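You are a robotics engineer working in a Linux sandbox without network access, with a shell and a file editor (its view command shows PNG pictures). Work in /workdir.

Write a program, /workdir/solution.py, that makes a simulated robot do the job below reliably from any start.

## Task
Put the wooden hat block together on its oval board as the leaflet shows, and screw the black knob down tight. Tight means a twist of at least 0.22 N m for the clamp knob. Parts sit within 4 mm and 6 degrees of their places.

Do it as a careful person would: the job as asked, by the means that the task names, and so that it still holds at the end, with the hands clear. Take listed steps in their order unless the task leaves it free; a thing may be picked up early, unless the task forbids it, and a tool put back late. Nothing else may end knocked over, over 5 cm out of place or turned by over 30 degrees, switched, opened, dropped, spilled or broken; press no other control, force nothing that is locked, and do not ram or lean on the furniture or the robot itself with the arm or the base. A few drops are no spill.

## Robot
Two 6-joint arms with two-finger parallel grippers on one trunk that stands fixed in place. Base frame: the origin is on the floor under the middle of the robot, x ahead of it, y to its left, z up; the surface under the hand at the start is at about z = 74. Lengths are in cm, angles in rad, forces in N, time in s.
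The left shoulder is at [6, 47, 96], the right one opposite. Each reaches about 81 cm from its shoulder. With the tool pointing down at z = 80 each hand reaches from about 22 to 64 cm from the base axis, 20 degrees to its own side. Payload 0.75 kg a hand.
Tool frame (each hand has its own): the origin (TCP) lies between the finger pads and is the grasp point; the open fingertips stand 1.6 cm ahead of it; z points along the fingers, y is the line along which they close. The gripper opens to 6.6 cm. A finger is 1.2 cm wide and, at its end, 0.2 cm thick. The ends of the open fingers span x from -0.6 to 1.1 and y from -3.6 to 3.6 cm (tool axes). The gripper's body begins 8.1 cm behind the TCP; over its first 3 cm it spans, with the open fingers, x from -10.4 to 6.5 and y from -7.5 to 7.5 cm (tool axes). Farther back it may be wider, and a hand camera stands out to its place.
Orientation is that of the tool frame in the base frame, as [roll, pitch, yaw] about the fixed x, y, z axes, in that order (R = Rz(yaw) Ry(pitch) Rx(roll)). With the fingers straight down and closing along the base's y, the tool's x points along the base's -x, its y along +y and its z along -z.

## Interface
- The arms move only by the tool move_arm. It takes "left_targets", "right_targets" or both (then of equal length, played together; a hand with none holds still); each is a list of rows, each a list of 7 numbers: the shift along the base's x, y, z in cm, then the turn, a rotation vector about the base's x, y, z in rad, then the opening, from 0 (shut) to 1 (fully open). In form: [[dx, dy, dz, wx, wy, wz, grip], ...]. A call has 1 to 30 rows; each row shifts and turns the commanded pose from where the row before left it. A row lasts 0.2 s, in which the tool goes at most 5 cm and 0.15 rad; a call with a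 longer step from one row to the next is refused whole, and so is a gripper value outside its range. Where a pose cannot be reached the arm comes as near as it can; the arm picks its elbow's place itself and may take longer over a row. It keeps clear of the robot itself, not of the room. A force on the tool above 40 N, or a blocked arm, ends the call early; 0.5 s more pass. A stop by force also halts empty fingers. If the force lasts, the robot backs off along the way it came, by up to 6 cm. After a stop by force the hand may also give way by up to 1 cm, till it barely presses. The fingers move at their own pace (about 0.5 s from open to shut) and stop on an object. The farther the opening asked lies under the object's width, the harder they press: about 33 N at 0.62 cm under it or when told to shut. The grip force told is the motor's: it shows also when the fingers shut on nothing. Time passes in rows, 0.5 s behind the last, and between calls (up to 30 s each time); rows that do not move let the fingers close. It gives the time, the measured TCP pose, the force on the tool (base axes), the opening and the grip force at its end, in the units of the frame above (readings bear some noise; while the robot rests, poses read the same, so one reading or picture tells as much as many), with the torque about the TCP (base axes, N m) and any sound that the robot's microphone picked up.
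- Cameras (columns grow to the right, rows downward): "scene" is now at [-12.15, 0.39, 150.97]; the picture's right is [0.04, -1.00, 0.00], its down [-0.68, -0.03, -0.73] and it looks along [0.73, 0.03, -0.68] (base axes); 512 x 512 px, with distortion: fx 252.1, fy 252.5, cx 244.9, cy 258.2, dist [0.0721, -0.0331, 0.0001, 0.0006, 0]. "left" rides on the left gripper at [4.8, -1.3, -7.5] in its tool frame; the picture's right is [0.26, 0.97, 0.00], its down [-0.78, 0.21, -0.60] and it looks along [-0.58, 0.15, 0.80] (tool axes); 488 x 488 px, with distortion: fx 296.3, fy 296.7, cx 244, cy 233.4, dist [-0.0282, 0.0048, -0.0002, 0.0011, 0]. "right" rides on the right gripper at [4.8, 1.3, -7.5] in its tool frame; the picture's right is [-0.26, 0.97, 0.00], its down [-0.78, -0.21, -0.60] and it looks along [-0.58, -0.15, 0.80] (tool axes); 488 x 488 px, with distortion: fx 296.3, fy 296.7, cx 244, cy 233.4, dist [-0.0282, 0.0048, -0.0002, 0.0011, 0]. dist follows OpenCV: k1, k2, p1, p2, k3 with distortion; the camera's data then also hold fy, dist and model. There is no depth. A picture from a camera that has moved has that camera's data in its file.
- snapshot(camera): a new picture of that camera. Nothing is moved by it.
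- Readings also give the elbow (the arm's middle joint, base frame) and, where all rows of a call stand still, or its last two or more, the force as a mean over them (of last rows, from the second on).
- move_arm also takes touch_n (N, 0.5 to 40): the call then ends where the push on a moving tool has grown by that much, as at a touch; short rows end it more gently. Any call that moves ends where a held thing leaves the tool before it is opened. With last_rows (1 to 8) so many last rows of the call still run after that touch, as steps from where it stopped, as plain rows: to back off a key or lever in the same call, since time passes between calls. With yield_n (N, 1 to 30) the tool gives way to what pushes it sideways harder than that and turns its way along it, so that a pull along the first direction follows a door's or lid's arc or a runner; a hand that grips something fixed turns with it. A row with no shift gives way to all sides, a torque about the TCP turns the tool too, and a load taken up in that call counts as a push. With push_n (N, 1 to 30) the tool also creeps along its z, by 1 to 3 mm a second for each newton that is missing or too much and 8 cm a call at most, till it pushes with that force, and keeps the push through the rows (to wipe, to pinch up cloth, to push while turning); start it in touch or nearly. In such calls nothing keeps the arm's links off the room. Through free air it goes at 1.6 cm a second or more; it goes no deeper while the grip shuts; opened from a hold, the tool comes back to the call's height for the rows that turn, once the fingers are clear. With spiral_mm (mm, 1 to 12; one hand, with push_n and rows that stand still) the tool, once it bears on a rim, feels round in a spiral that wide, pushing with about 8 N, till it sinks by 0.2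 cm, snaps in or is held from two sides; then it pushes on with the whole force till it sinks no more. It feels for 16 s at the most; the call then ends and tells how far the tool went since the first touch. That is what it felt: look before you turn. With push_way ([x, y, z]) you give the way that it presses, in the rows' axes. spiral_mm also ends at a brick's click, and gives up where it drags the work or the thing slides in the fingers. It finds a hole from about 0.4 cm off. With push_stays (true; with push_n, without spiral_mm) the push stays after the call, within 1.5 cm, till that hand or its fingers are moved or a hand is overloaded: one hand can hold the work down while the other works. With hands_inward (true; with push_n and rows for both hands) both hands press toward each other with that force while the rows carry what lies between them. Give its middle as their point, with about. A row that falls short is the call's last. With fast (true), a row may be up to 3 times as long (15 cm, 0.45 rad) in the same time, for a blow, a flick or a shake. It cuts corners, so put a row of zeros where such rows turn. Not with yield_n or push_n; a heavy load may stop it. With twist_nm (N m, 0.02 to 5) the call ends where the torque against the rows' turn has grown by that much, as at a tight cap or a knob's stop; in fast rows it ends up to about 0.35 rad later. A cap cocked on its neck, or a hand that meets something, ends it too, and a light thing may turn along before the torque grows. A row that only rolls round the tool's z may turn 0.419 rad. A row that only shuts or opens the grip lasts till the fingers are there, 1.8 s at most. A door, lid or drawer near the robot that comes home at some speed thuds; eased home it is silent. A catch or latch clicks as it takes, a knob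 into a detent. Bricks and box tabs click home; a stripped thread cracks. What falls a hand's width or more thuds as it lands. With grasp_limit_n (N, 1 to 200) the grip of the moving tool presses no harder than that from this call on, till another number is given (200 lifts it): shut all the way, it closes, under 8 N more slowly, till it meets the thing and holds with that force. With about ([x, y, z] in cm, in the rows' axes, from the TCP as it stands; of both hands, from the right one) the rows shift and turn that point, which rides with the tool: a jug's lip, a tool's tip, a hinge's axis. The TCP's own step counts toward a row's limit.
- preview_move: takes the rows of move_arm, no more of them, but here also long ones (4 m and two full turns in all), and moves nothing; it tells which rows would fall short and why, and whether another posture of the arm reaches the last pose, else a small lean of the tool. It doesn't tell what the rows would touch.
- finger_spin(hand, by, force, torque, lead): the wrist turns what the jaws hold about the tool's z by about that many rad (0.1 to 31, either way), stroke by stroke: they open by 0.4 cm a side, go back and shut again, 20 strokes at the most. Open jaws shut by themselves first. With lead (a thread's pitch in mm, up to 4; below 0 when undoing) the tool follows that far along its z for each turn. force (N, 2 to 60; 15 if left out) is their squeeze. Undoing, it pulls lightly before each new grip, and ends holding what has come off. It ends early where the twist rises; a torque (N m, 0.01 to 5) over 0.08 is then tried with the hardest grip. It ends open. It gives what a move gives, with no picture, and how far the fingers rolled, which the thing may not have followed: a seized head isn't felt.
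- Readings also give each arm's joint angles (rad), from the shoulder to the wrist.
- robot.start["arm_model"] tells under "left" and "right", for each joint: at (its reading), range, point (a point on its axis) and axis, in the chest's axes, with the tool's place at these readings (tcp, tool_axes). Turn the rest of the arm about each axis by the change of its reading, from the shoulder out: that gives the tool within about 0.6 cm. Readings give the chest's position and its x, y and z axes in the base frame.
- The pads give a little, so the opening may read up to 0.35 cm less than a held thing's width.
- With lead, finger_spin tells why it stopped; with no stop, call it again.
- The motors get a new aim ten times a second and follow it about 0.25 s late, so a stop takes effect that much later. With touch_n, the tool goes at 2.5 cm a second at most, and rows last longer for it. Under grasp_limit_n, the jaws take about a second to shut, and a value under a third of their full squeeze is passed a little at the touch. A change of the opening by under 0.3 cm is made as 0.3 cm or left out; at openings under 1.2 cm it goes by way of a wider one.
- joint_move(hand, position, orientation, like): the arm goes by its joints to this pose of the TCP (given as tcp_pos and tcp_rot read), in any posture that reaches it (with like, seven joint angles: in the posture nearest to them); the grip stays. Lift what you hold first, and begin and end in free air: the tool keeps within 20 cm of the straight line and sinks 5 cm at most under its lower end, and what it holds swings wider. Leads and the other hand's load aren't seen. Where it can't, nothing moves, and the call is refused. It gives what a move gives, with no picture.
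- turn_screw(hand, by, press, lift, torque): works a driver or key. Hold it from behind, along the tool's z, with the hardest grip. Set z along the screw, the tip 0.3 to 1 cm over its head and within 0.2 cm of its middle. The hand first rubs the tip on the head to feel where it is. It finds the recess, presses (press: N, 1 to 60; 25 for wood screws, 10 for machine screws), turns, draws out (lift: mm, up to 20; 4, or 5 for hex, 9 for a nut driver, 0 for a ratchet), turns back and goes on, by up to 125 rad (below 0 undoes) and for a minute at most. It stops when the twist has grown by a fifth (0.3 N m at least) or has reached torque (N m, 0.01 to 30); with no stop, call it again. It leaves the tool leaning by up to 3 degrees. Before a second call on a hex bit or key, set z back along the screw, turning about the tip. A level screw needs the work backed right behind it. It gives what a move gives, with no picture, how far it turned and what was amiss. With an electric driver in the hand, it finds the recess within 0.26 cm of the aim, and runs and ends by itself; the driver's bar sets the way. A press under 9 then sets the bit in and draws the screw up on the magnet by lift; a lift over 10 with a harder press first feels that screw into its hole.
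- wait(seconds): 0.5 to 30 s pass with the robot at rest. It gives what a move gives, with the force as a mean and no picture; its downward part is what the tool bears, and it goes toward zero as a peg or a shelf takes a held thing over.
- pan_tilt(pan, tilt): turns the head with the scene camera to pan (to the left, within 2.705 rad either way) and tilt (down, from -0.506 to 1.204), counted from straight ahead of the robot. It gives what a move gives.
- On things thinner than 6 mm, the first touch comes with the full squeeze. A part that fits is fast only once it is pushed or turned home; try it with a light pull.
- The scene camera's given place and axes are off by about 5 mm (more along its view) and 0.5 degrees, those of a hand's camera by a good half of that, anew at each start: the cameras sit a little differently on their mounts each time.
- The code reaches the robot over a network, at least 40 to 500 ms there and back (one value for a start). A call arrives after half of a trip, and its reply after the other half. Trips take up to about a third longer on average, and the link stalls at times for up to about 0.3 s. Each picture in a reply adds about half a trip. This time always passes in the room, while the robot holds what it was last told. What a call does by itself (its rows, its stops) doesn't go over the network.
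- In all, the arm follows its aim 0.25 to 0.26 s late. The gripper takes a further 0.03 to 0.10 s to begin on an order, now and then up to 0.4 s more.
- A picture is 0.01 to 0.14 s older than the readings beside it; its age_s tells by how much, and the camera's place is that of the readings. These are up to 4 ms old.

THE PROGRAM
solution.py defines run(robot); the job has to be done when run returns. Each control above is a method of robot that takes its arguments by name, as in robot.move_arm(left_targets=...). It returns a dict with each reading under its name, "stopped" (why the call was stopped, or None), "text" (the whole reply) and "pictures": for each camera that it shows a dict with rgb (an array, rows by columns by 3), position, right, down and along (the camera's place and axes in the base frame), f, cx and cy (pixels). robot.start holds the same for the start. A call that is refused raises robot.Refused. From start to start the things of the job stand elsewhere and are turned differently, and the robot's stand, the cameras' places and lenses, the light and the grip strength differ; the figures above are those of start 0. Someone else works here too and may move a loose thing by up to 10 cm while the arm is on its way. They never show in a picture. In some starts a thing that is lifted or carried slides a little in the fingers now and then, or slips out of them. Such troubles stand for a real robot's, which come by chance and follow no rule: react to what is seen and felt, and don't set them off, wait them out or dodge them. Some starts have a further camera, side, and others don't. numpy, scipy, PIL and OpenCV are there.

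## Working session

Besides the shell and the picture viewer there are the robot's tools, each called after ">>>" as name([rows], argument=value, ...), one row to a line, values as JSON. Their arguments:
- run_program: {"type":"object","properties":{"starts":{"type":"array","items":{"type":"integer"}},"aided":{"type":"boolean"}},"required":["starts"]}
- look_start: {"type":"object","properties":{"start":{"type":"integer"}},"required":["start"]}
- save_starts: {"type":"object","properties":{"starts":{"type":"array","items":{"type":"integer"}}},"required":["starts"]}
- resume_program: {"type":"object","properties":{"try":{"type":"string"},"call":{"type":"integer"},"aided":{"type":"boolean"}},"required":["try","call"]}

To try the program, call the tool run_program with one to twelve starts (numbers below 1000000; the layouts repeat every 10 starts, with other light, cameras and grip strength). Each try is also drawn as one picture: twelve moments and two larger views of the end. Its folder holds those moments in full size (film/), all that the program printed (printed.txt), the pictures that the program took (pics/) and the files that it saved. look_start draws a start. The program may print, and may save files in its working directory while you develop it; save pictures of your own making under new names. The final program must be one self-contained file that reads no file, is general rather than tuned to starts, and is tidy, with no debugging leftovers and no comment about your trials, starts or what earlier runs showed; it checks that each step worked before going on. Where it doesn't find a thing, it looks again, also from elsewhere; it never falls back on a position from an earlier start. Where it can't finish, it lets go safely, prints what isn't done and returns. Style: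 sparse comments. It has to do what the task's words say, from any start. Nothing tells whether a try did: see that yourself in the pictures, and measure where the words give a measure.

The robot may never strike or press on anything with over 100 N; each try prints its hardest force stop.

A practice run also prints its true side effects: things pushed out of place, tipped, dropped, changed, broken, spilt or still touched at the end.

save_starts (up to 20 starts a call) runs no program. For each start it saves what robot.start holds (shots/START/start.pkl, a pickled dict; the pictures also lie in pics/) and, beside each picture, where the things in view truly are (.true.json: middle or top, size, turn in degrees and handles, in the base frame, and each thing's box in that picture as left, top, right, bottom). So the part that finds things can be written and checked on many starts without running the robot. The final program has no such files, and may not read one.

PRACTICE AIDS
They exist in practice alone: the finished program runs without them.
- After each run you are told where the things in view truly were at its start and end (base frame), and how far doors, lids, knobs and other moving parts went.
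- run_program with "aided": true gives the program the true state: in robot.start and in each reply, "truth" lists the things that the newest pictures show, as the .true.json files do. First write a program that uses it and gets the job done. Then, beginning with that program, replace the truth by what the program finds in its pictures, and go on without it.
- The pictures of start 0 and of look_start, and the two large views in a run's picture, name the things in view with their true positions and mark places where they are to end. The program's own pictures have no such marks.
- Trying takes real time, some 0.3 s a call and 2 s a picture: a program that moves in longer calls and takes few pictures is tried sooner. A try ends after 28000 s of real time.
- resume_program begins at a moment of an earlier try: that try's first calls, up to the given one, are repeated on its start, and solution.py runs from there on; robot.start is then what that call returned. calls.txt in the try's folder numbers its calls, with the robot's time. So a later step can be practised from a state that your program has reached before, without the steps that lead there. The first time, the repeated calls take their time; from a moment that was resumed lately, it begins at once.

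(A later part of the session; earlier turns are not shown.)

```bash
cd /workdir/runs; ls 060_start32 060_start32/pics | head -20; ls 060_start32/pics | wc -l; uniq -c 060_start32/printed.txt | cut -c1-150; uniq -c 060_start34/printed.txt | cut -c1-150; tail -12 060_start32/calls.txt | cut -c1-250; tail -12 060_start34/calls.txt | cut -c1-250; cp /workdir/solution.py /workdir/dev/final_060.py
```

```text
060_start32:
calls.txt
film
film.png
pics
printed.txt
solution.py

060_start32/pics:
000_left.json
000_left.png
000_right.json
000_right.png
000_scene.json
000_scene.png
010_scene.json
010_scene.png
013_left.json
013_left.png
016_scene.json
260
      1 Taking it up afresh: the board has been moved.
      1 Taking it up afresh: the crown side piece left the fingers.
     44 Taking it up afresh: the right arm does not reach.
      1 Not done: a crown side piece is not in its place; a crown end piece is not in its place; a centre block is not in its place; a crease bar is n
      1 Taking it up afresh: the crown side piece left the fingers.
      1 Taking it up afresh: the crown end piece left the fingers.
      3 Taking it up afresh: the knob is not on the rod.
     40 Taking it up afresh: the left arm does not reach.
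      1 Not done: the knob is not known to be tight.
421 837.7 s move_arm
422 838.7 s move_arm
423 840.1 s move_arm
424 841.0 s move_arm
425 842.0 s move_arm
426 842.9 s move_arm
427 846.5 s move_arm
428 847.9 s move_arm
429 850.8 s move_arm
430 857.5 s move_arm
431 861.0 s move_arm
432 861.8 s joint_move
596 1272.8 s move_arm
597 1274.1 s move_arm
598 1275.5 s move_arm
599 1276.8 s move_arm
600 1278.1 s move_arm
601 1279.4 s move_arm
602 1280.4 s move_arm
603 1282.0 s move_arm
604 1284.1 s move_arm
605 1288.4 s move_arm
606 1288.6 s snapshot
607 1296.4 s move_arm
```

View /workdir/runs/060_start32/film.png

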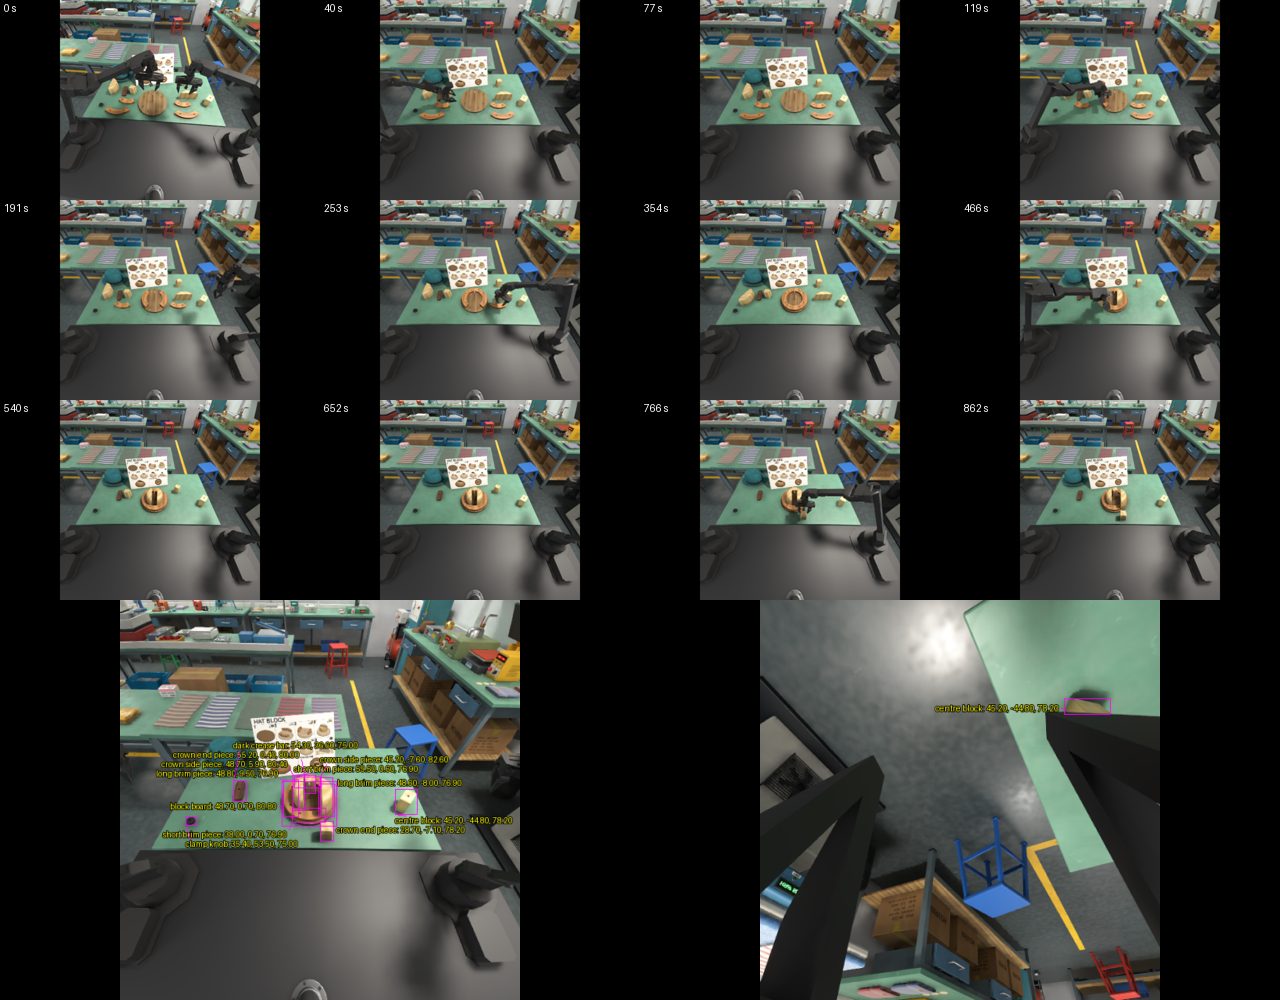

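View /workdir/runs/060_start34/film.png

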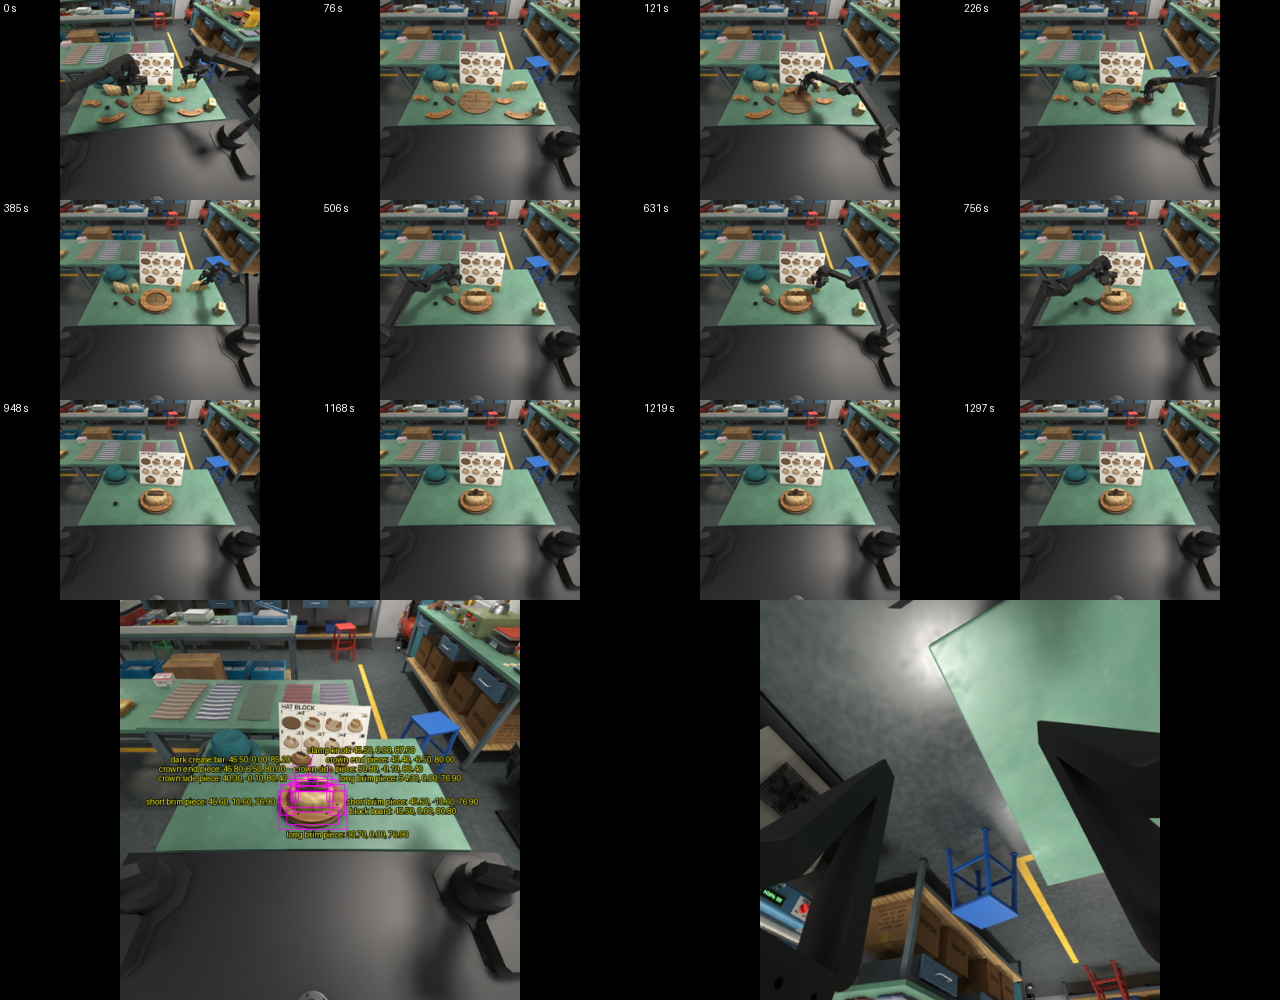

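```bash
cd /workdir/dev; wc -l src/*.py; cat src/3_motion.py
```

```text
   339 src/1_base.py
   431 src/2_vision.py
   380 src/3_motion.py
  1119 src/4_job.py
   139 src/dbg.py
  2408 total


# ---------------------------------------------------------------- room to move

class Terrain:
    """Height map of what stands on the table, grown sideways by every margin up to 7 cm."""

    CELL, CORNER, SIZE = 0.25, np.array([-5.0, -100.0]), np.array([460, 800])

    def __init__(self, things):
        top = np.full(self.SIZE, TABLE, np.float32)
        for shape, T in things:
            for planes, V, _, _ in shape.solids:
                cells = self.cells(apply(T, V))
                (i0, j0), (i1, j1) = cells.min(0), cells.max(0) + 1
                xy = np.stack(np.mgrid[i0:i1, j0:j1], -1) * self.CELL + self.CORNER
                n = planes[:, :3] @ T[:3, :3].T
                room = n @ T[:3, 3] - planes[:, 3] - xy @ n[:, :2].T
                z = (room[..., n[:, 2] > 0.2] / n[n[:, 2] > 0.2, 2]).min(-1)
                steep = (n[:, 2] > 1e-3) & (n[:, 2] <= 0.2)
                z = np.minimum(z, ((room[..., steep] + 0.05) / n[steep, 2]).min(-1, initial=np.inf))
                within = np.all(room - z[..., None] * n[:, 2] > -0.08, -1)
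                top[i0:i1, j0:j1] = np.maximum(top[i0:i1, j0:j1], np.where(within, z, TABLE))
        top[:self.cells(DECK)[0]] = DECK[2]
        for shoulder in SHOULDERS.values():
            cv2.circle(top, tuple(map(int, self.cells(shoulder)[::-1])), int(8 / self.CELL), 98.0, -1)
        grown = [top]
        for k in range(28):
            kernel = cv2.getStructuringElement((cv2.MORPH_RECT, cv2.MORPH_CROSS)[k % 2], (3, 3))
            grown.append(cv2.dilate(grown[-1], kernel))
        self.grown = np.array(grown)

    def cells(self, P):
        return np.clip(np.round((P[..., :2] - self.CORNER) / self.CELL).astype(int), 0, self.SIZE - 1)

    def height(self, P, margin=0.0):
        cells = self.cells(P)
        k = np.minimum(np.round(np.divide(margin, self.CELL)).astype(int), len(self.grown) - 1)
        return self.grown[k, cells[..., 0], cells[..., 1]]

    def sunk(self, P):
        """The share of a thing's lower points that lie within something else."""
        P = P[P[:, 2] < P[:, 2].min() + 1]
        return np.mean(self.height(P) > P[:, 2] + 0.6)

    def shortfall(self, P, margins, wider=0.0):
        """By how much each set of points has to rise to keep its margins."""
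        return (self.height(P, margins + wider) + margins - P[..., 2]).max(-1)

    def bear(self, shape, R, xy):
        """The poses that a shape tips into when it is laid down so turned, with its core over these spots."""
        P, R = np.float32(shape.skin[::len(shape.skin) // 60 + 1] - shape.core), np.float32(R)
        for step in (*np.geomspace(0.25, 0.03, 9), 0):
            W = P @ R.swapaxes(1, 2)
            depth = self.height(0.93 * W[..., :2] + xy[:, None]) - W[..., 2]
            load = np.exp((depth - depth.max(1, keepdims=True)) / 0.25)
            lever = np.einsum("nm,nmk->nk", load / load.sum(1, keepdims=True), W)
            torque = np.cross(lever, UP)
            R = np.float32(Rotation.from_rotvec(step * torque / norm(torque).clip(2)[:, None]).as_matrix()) @ R
        return frame(R, np.c_[xy, depth.max(1)] - R @ shape.core)


def hand_points(opening):
    """Points of the fingers and the hand in the tool frame, each with the margin that it has to keep."""
    rings, points = np.array(FINGER)[::-1], []
    for z in np.r_[1.6:-4:-0.7, -4.6:-8.2:-1.1]:
        x0, x1, thickness = (np.interp(z, rings[:, 0], rings[:, k]) for k in (1, 2, 3))
        inner = (1.6 - z) * 0.097
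        xy = grid((x0, inner), (x1, thickness), 0.9)
        xy = xy[np.isin(xy[:, 0], (x0, x1)) | np.isin(xy[:, 1], (inner, thickness))] + (0, opening / 2)
        points += [level(level(xy * (1, s), z), 0.15 + 0.06 * (1.6 - z)) for s in (1, -1)]
    for lo, hi in (((-2.7, -7.5, -11), (3.2, 7.5, -8.1)), ((-10.4, -2.5, -14), (-4, 2.5, -8.1)),
                   ((3.5, -3, -11), (6.5, 3, -7.2))):
        points.append(level(grid(lo, hi, 2.2), 1.25))
    points.append(level([(0, 0, -14), (0, 0, -17), (0, 0, -20), (0, 0, -22)], 4.5))
    points = np.vstack(points)
    return points[:, :3], points[:, 3]


def headroom(terrain, hand, T, opening, wider=0.0):
    """By how much the hand and forearm at these poses have to rise to be clear."""
    points, margins = hand_points(opening)
    pan, pitch, elbow = backward(hand, T)[:, :3].T
    forearm = (about(2, pan) @ about(1, pitch + elbow))[:, None, :, 2]
    wrist = apply(T, -UP[None] * WRIST)
    P = np.concatenate([apply(T, points), wrist - forearm * np.array([5, 10, 15, 20])[:, None]], 1)
    return terrain.shortfall(P, np.r_[margins, [4.0] * 4], wider)


def sweeps(start, goal):
    """Ways from one tool pose to another that keep a load level: either way round, straight or bowed."""
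    change, line = goal[:3, :3] @ start[:3, :3].T, goal[:3, 3] - start[:3, 3]
    yaw = np.arctan2(change[1, 0] - change[0, 1], change[0, 0] + change[1, 1])
    tilt = Rotation.from_matrix(about(2, -yaw) @ change).as_rotvec()
    for turn in (yaw, yaw - np.copysign(2 * np.pi, yaw)):
        for bow in (0, 7, -7, 14, -14, 24, -24):
            t = np.linspace(0, 1, int(max(norm(line) + 2 * abs(bow), 15 * (abs(turn) + norm(tilt))) / 1.5) + 3)[:, None]
            R = about(2, turn * t[:, 0]) @ Rotation.from_rotvec(t * tilt).as_matrix() @ start[:3, :3]
            yield frame(R, start[:3, 3] + t * line + bow * np.sin(np.pi * t) * unit(np.cross(line, UP)))


def strides(T):
    """The length of each step along poses, with turns counted at 22 cm a rad."""
    turn = Rotation.from_matrix(T[1:, :3, :3] @ T[:-1, :3, :3].swapaxes(1, 2)).magnitude()
    return np.maximum(norm(np.diff(T[:, :3, 3], axis=0)), 22 * turn) + 1e-6


class Arm:
    """Drives one arm. Its aim is in joint readings; the command leads the aim by friction and a learnt lag."""

    FRICTION = np.array([0.003, 0.013, 0.004, 0.003, 0.004, 0.003])
    SAG = np.array([0, -0.015, -0.012, 0, 0.004, 0])
    BACK_OFF = np.array([0.022, 0.07, 0.042, 0.04, 0.049, 0.042])
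    APPROACH = np.array([0.5, 1, 1, 0.78, 0.58, 0.42, 0.3, 0.21, 0.14, 0.08, 0.035, 0, 0])[:, None]

    def __init__(self, job, hand):
        self.job, self.hand, self.load, self.span, self.in_step, self.halted = job, hand, None, 0, False, False
        self.opening, self.lag, self.sense = OPEN, self.SAG, np.zeros(6)
        self.command = frame(DOWN, np.add(job.robot.start[hand + "_tcp_pos"], 0.3 * UP))
        self.aim = backward(hand, self.command)

    @property
    def q(self):
        return self.job.belief.joints[self.hand]

    @property
    def width(self):
        return self.job.reply[self.hand + "_grip_width"]

    @property
    def holds(self):
        return self.width > self.span - 1.0

    def pose(self, q=None):
        return self.job.belief.posed(self.hand, self.q if q is None else q).pose(self.hand)

    def solve(self, T):
        return self.job.belief.solve(self.hand, T)

    def learn(self, share):
        self.lag = np.clip(self.lag + share * (self.aim - self.q), -0.06, 0.06)

    def play(self, path, halting=False, **options):
        """Runs through joint readings, a row each. Gives the reason if the robot stopped early."""
        calls, effort = [[]], 0
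        for q in path:
            # Hoisting a load far out reads as a large force, unless it is done in short calls.
            hoisting = self.load and q[1] > 0.7 and q[1] - self.aim[1] < -0.004 and kind_of(self.load) in HEAVY
            self.sense = np.clip(self.sense + (q - self.aim) / 0.003, -1, 1)
            goal = forward(self.hand, q + self.lag + self.FRICTION * self.sense)[0]
            step = gap(goal, self.command)
            n = int(np.ceil(max(norm(step[:3]) / (0.8 if self.halted else 4.8), norm(step[3:]) / 0.145, 1)))
            for _ in range(n):
                effort += 1 if halting or hoisting else 0
                if len(calls[-1]) == 30 or effort > 2:
                    calls, effort = calls + [[]], min(effort, 1)
                calls[-1].append([*map(float, step / n), float(np.clip(self.opening / OPEN, 0, 1))])
            self.command, self.aim, self.halted = goal, q, False
        for rows in calls:
            reply = self.job.call("move_arm", **{self.hand + "_targets": rows}, **options)
            stop = reply["stopped"] or ("a row fell short" if "short by" in reply["text"] else None)
            if stop:
                self.resync()
            if self.load and not self.holds:
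                raise Trouble(f"the {title(self.load)} left the fingers")
            if stop:
                return stop

    def resync(self):
        """After a stop the robot's command is its measured pose."""
        self.aim, self.sense, self.command = self.q, np.zeros(6), forward(self.hand, self.q)[0]
        self.in_step, self.halted = False, True

    def restate(self):
        """Sets the robot's command exactly to the one reckoned here."""
        with contextlib.suppress(self.job.robot.Refused):
            self.job.call("joint_move", hand=self.hand, position=self.command[:3, 3].tolist(),
                          orientation=Rotation.from_matrix(self.command[:3, :3]).as_euler("xyz").tolist(),
                          like=self.job.reply[self.hand + "_joint angles"])
        self.in_step = True

    def paced(self, T, speed):
        """Joint readings along poses at so many cm a row, easing in and out, and slower at full stretch."""
        q = self.solve(T)
        along = np.r_[0, np.cumsum(strides(T) * (1 + speed * ramp(q[1:, 2] - CRANK, 0.6, 0.4)))]
        rows = int(np.ceil(along[-1] / speed)) + 1
        weights = np.minimum(np.minimum(np.arange(rows) + 1, rows - np.arange(rows)), 2)
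        at = np.cumsum(weights) / weights.sum() * along[-1]
        return list(np.stack([np.interp(at, along, joint) for joint in q.T], 1))

    def line(self, start, goal):
        step = gap(goal, start)
        return np.array([nudge(start, step * t) for t in np.linspace(0, 1, 12)])

    def glide(self, goals, speed=1.0, **options):
        """Goes straight to a pose, or through several."""
        poses, path = [self.pose(self.aim), *np.reshape(goals, (-1, 4, 4))], []
        if not np.isfinite(strain(self.solve(np.array(poses[1:])), 0)).all():
            raise Trouble(f"the {self.hand} arm does not reach")
        for start, goal in zip(poses, poses[1:]):
            path += self.paced(self.line(start, goal), speed) + [self.solve(goal)]
        return self.play(path, **options)

    def wrist(self, T):
        return T[..., :3, 3] - T[..., :3, 2] * WRIST - SHOULDERS[self.hand] - self.job.belief.offsets[self.hand][6:9]

    def drawn_in(self, T, reach=57.8):
        """Poses shifted toward the shoulder till the wrist is within this reach."""
        wrist = self.wrist(T)
        excess = (norm(wrist[..., :2]) - np.sqrt(np.maximum(reach ** 2 - wrist[..., 2] ** 2, 1))).clip(0)
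        return shifted(T, -unit(wrist * (1, 1, 0)) * excess[..., None])

    def rise(self, height, speed=1.5):
        """Goes up by this much, and makes up for the weight of a load."""
        self.aim = self.q
        goal = self.drawn_in(shifted(self.pose(), height * UP), max(59.3, norm(self.wrist(self.pose()))))
        for _ in range(4):
            if not self.glide(goal, speed):
                if goal[2, 3] - self.pose()[2, 3] < 0.7:
                    break
                self.learn(0.8)

    def need(self, terrain, poses):
        """By how much each pose on a way has to rise for the hand and its load to pass."""
        need = headroom(terrain, self.hand, poses, max(self.width, self.opening), 1.25) + 1.3
        if self.load:
            skin = apply(poses @ self.job.belief.local[self.load], SHAPES[kind_of(self.load)].skin)
            need = np.maximum(need, terrain.shortfall(skin, np.zeros(skin.shape[1]), 1.75) + 2.0)
        return need

    def way_to(self, goal):
        """The lowest clear way to a pose, apart from its first and last climb; a load climbs only where it must."""
        job, start, best = self.job, self.pose(self.aim), (np.inf, None)
        terrain = job.terrain(self.load)
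        by_joints = np.array([self.pose(q) for q in np.linspace(self.aim, self.solve(goal), 40)])
        for poses in [*sweeps(start, goal), by_joints]:
            if self.load:
                poses[:, 2, 3] = min(start[2, 3], goal[2, 3])
            poses = self.drawn_in(poses)
            along = np.r_[0, np.cumsum(strides(poses))]
            for _ in range(3):
                lift = (self.need(terrain, poses) - 1.2 * (np.abs(along[:, None] - along) - 2).clip(0)).max(1).clip(0)
                lifted = shifted(poses, lift[:, None] * UP)
                poses = self.drawn_in(lifted)
                if np.abs(poses - lifted).max() < 0.3:
                    break
            q = self.solve(poses)
            if np.isfinite(strain(q, 0)[1:]).all() and np.abs(np.diff(q, axis=0)).max() < 0.45:
                cost = strides(np.array([start, *poses, goal])).sum()
                if self.load:
                    carried = poses @ job.belief.local[self.load]
                    risk = (0.15 * (carried[:, 2, 3] - TABLE) + 20 * (1 - carried[:, 2, 2])
                            + 3 * ~job.on_table(carried[:, :2, 3], 3))
                    cost += risk[1:] @ strides(poses)
                if cost < best[0]:
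                    best = cost, poses
        if best[1] is None:
            raise Trouble(f"the {self.hand} arm has no clear way")
        return best[1]

    def travel(self, goal):
        for pace in (1, 0.7, 0.5, 0.4):
            start, poses, path = self.pose(self.aim), self.way_to(goal), []
            if norm(poses[0, :3, 3] - start[:3, 3]) > 0.2:
                path += self.paced(self.line(start, poses[0]), 2.0 * pace)
            path += self.paced(poses, (3.6 if not self.load else 1.8 if kind_of(self.load) in HEAVY else 2.6) * pace)
            if norm(poses[-1, :3, 3] - goal[:3, 3]) > 0.2:
                path += [path[-1]] + self.paced(self.line(poses[-1], goal), 1.8 * pace)
            if not self.play(path + [self.solve(goal)], halting=pace < 1):
                return
        raise Trouble(f"the {self.hand} arm is held up on its way")

    def settle(self, goal, tolerance, tries=3):
        """Comes to a pose from just above, so that every joint's friction acts as in the descent to follow."""
        q = self.solve(goal)
        if not np.isfinite(strain(q, 0)):
            raise Trouble(f"the {self.hand} arm does not reach")
        way = np.where(self.solve(shifted(goal, -UP)) - q > -0.002, 1, -1)
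        way[1] = 1
        for _ in range(tries):
            if self.play(q - way * self.BACK_OFF * self.APPROACH):
                continue
            miss = gap(goal, self.pose())
            if norm(miss[:2]) + 6 * abs(miss[5]) < tolerance and abs(miss[2]) < 0.3 and norm(miss[3:5]) < 0.02:
                break
            self.learn(0.8)

    def feel_about(self):
        """Lets the robot feel for a hole under the load; a touch ends it, so that the command is known again."""
        if not self.play([self.aim] * 2, push_n=6, spiral_mm=6, push_way=[0, 0, -1]):
            self.resync()
            self.glide(shifted(self.pose(), -2.5 * UP), 0.3, touch_n=1)

    def grip(self, opening):
        self.opening = opening
        self.play([self.aim] * 3)


# ---------------------------------------------------------------- ways to hold the parts

def pinches(kind):
    """Where a part can be pinched: point, closing direction, width and cost, in its own frame."""
    across = (0, 1, 0)
    if kind in BRIMS:
        brim = BRIMS[kind]
        a, b = np.mean([brim["outer"], brim["inner"]], 0)
        return [((*(oval(a, b, brim["middle"] + t)[0] - brim["origin"]), 1.05),
                 unit(level(oval(b, a, brim["middle"] + t), 0)[0]), 4.7, 9 * t * t)
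                for t in np.linspace(-0.5, 0.5, 11) * brim["spans"][0] / 0.88]
    if kind == "side":
        return [((x, 0.12 + 0.02 * x * x, 6.1), across, 5.15 - 0.045 * x * x, 0.3 * x * x) for x in (-2, -1, 0, 1, 2)]
    if kind == "end":
        return [((-0.3, 0, 7.3), across, 4.8, 1.0)] + [((-0.05, y, z), (1, 0, 0), 5.25, 0.4 * y * y + 1.5 * (z - 6.3))
                                                       for y in (0, -1.2, 1.2) for z in (6.3, 7.1)]
    if kind == "centre":
        return [((x, 0, 7.2), across, 4.8, 0.3 * x * x) for x in (-1.5, 0, 1.5)]
    if kind == "bar":
        return [((x, 0, 1.2), across, 4.7, 0.3 * x * x) for x in (-1.5, 0, 1.5)]
    return [((0, 0, 1.05), (np.cos(t), np.sin(t), 0), 3.6, 0) for t in np.arange(6) * np.pi / 6]


def fetching_pinches(kind):
    """Pinches good only for fetching a part: askew at the end of the arm's reach, or round its middle where it lies."""
    if kind not in ("end", "centre"):
        return []
    far, lying = range(35, 66, 5), range(50, 131, 10)
    return [((x, y, z) + along * np.cross(UP, axis), about(2, skew) @ axis, width / np.cos(skew),
             4 + 30 * skew ** 2, leans)
            for (x, y, top), axis, width, _ in pinches(kind)[:2 if kind == "end" else 3]
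            for along, z, leans in ((-1.2, top, far), (1.2, top, far), (0, 4.2, lying))
            for skew in (-0.33, -0.17, 0, 0.17, 0.33)]


def grasps_of(kind):
    """Tool poses in a part's frame, leaning about the closing direction; widths; costs; which may seat it."""
    poses, widths, costs, square = [], [], [], []
    plain = [(*pinch, range(0, 66, 5)) for pinch in pinches(kind)]
    for n, (point, axis, width, cost, leans) in enumerate(plain + fetching_pinches(kind)):
        for y in np.multiply.outer((1, -1), axis):
            R = np.c_[np.cross(UP, y), y, -UP] @ about(1, np.radians(np.union1d(np.negative(leans), leans)))
            unseen = np.sum((SHAPES[kind].core - point)[:2] * R[:, :2, 0], 1).clip(0)
            poses += list(frame(R, point - R @ PINCH))
            widths += [width] * len(R)
            costs += list(cost + 0.2 * unseen)
            square += [n < len(plain)] * len(R)
    return np.array(poses), np.array(widths), np.array(costs), np.array(square)


GRASPS = {kind: grasps_of(kind) for kind in SEATS}

# How far above its place a part comes free, and from how high it may be let go.
ENTRY = dict(long=1.6, short=2.2, side=2.2, end=9.2, centre=11.7, bar=3.3, knob=1.65)
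LET_GO = dict(long=0, short=0, side=0, end=2.8, centre=2.8, bar=0.5, knob=0)


def pointings(leans, azimuths=np.arange(24) * np.pi / 12):
    """Tool orientations with a level closing direction, leaning about it by these angles."""
    azimuth, lean = np.reshape(np.meshgrid(azimuths, leans), (2, -1))
    return about(2, azimuth) @ DOWN @ about(1, lean)


# Upper edges by which a lying part can be rolled, each with the direction from it along the part's top.
RIMS = dict(side=[((0, y, 0), UP) for y in (-2.54, 2.68)],
            centre=[((3.8 * x, y, 4.2), (-x, 0, 0)) for x in (1, -1) for y in (2.4, -2.4)])
# A fingertip's way from such an edge, back and down, a row each: it presses, flicks the part up, and leaves it.
FLICK = np.array([(-0.55, 1.8), (1.9, 2.1), (4.2, 2.9), (5.8, 3.2), (8.1, 2.2)])


def rate(belief, terrain, hand, T, openings, lift, let_go=0.0):
    """The cost of each tool pose and of the way up from it; the hand may stay higher by let_go to be clear."""
    cost = np.where((T[:, 2, 2] < -0.3) & (np.abs(T[:, 2, 1]) < 0.65), strain(belief.solve(hand, T)), np.inf)
    cost = np.maximum(cost, strain(belief.solve(hand, shifted(T, lift * UP)), 0.7))
    openings, above = np.broadcast_to(np.round(np.minimum(openings, OPEN), 1), len(T)), np.zeros(len(T))
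    for opening in np.unique(openings[np.isfinite(cost)]):
        k = np.isfinite(cost) & (openings == opening)
        need = np.array([headroom(terrain, hand, T[k], opening, wider) for wider in (0, 0.25, 0.75)])
        above[k] = need[0].clip(0)
        cost[k] += np.where(need[0] > let_go, np.inf, np.array([1.5, 0.7]) @ (need[1:] > above[k] + 0.1))
    lean = np.arccos(np.clip(-T[:, 2, 2], -1, 1))
    return cost + 2 * lean ** 2 + 3 * T[:, 2, 1] ** 2 + 0.8 * (-T[:, 2, 0]).clip(0) + 0.6 * above ** 2
```

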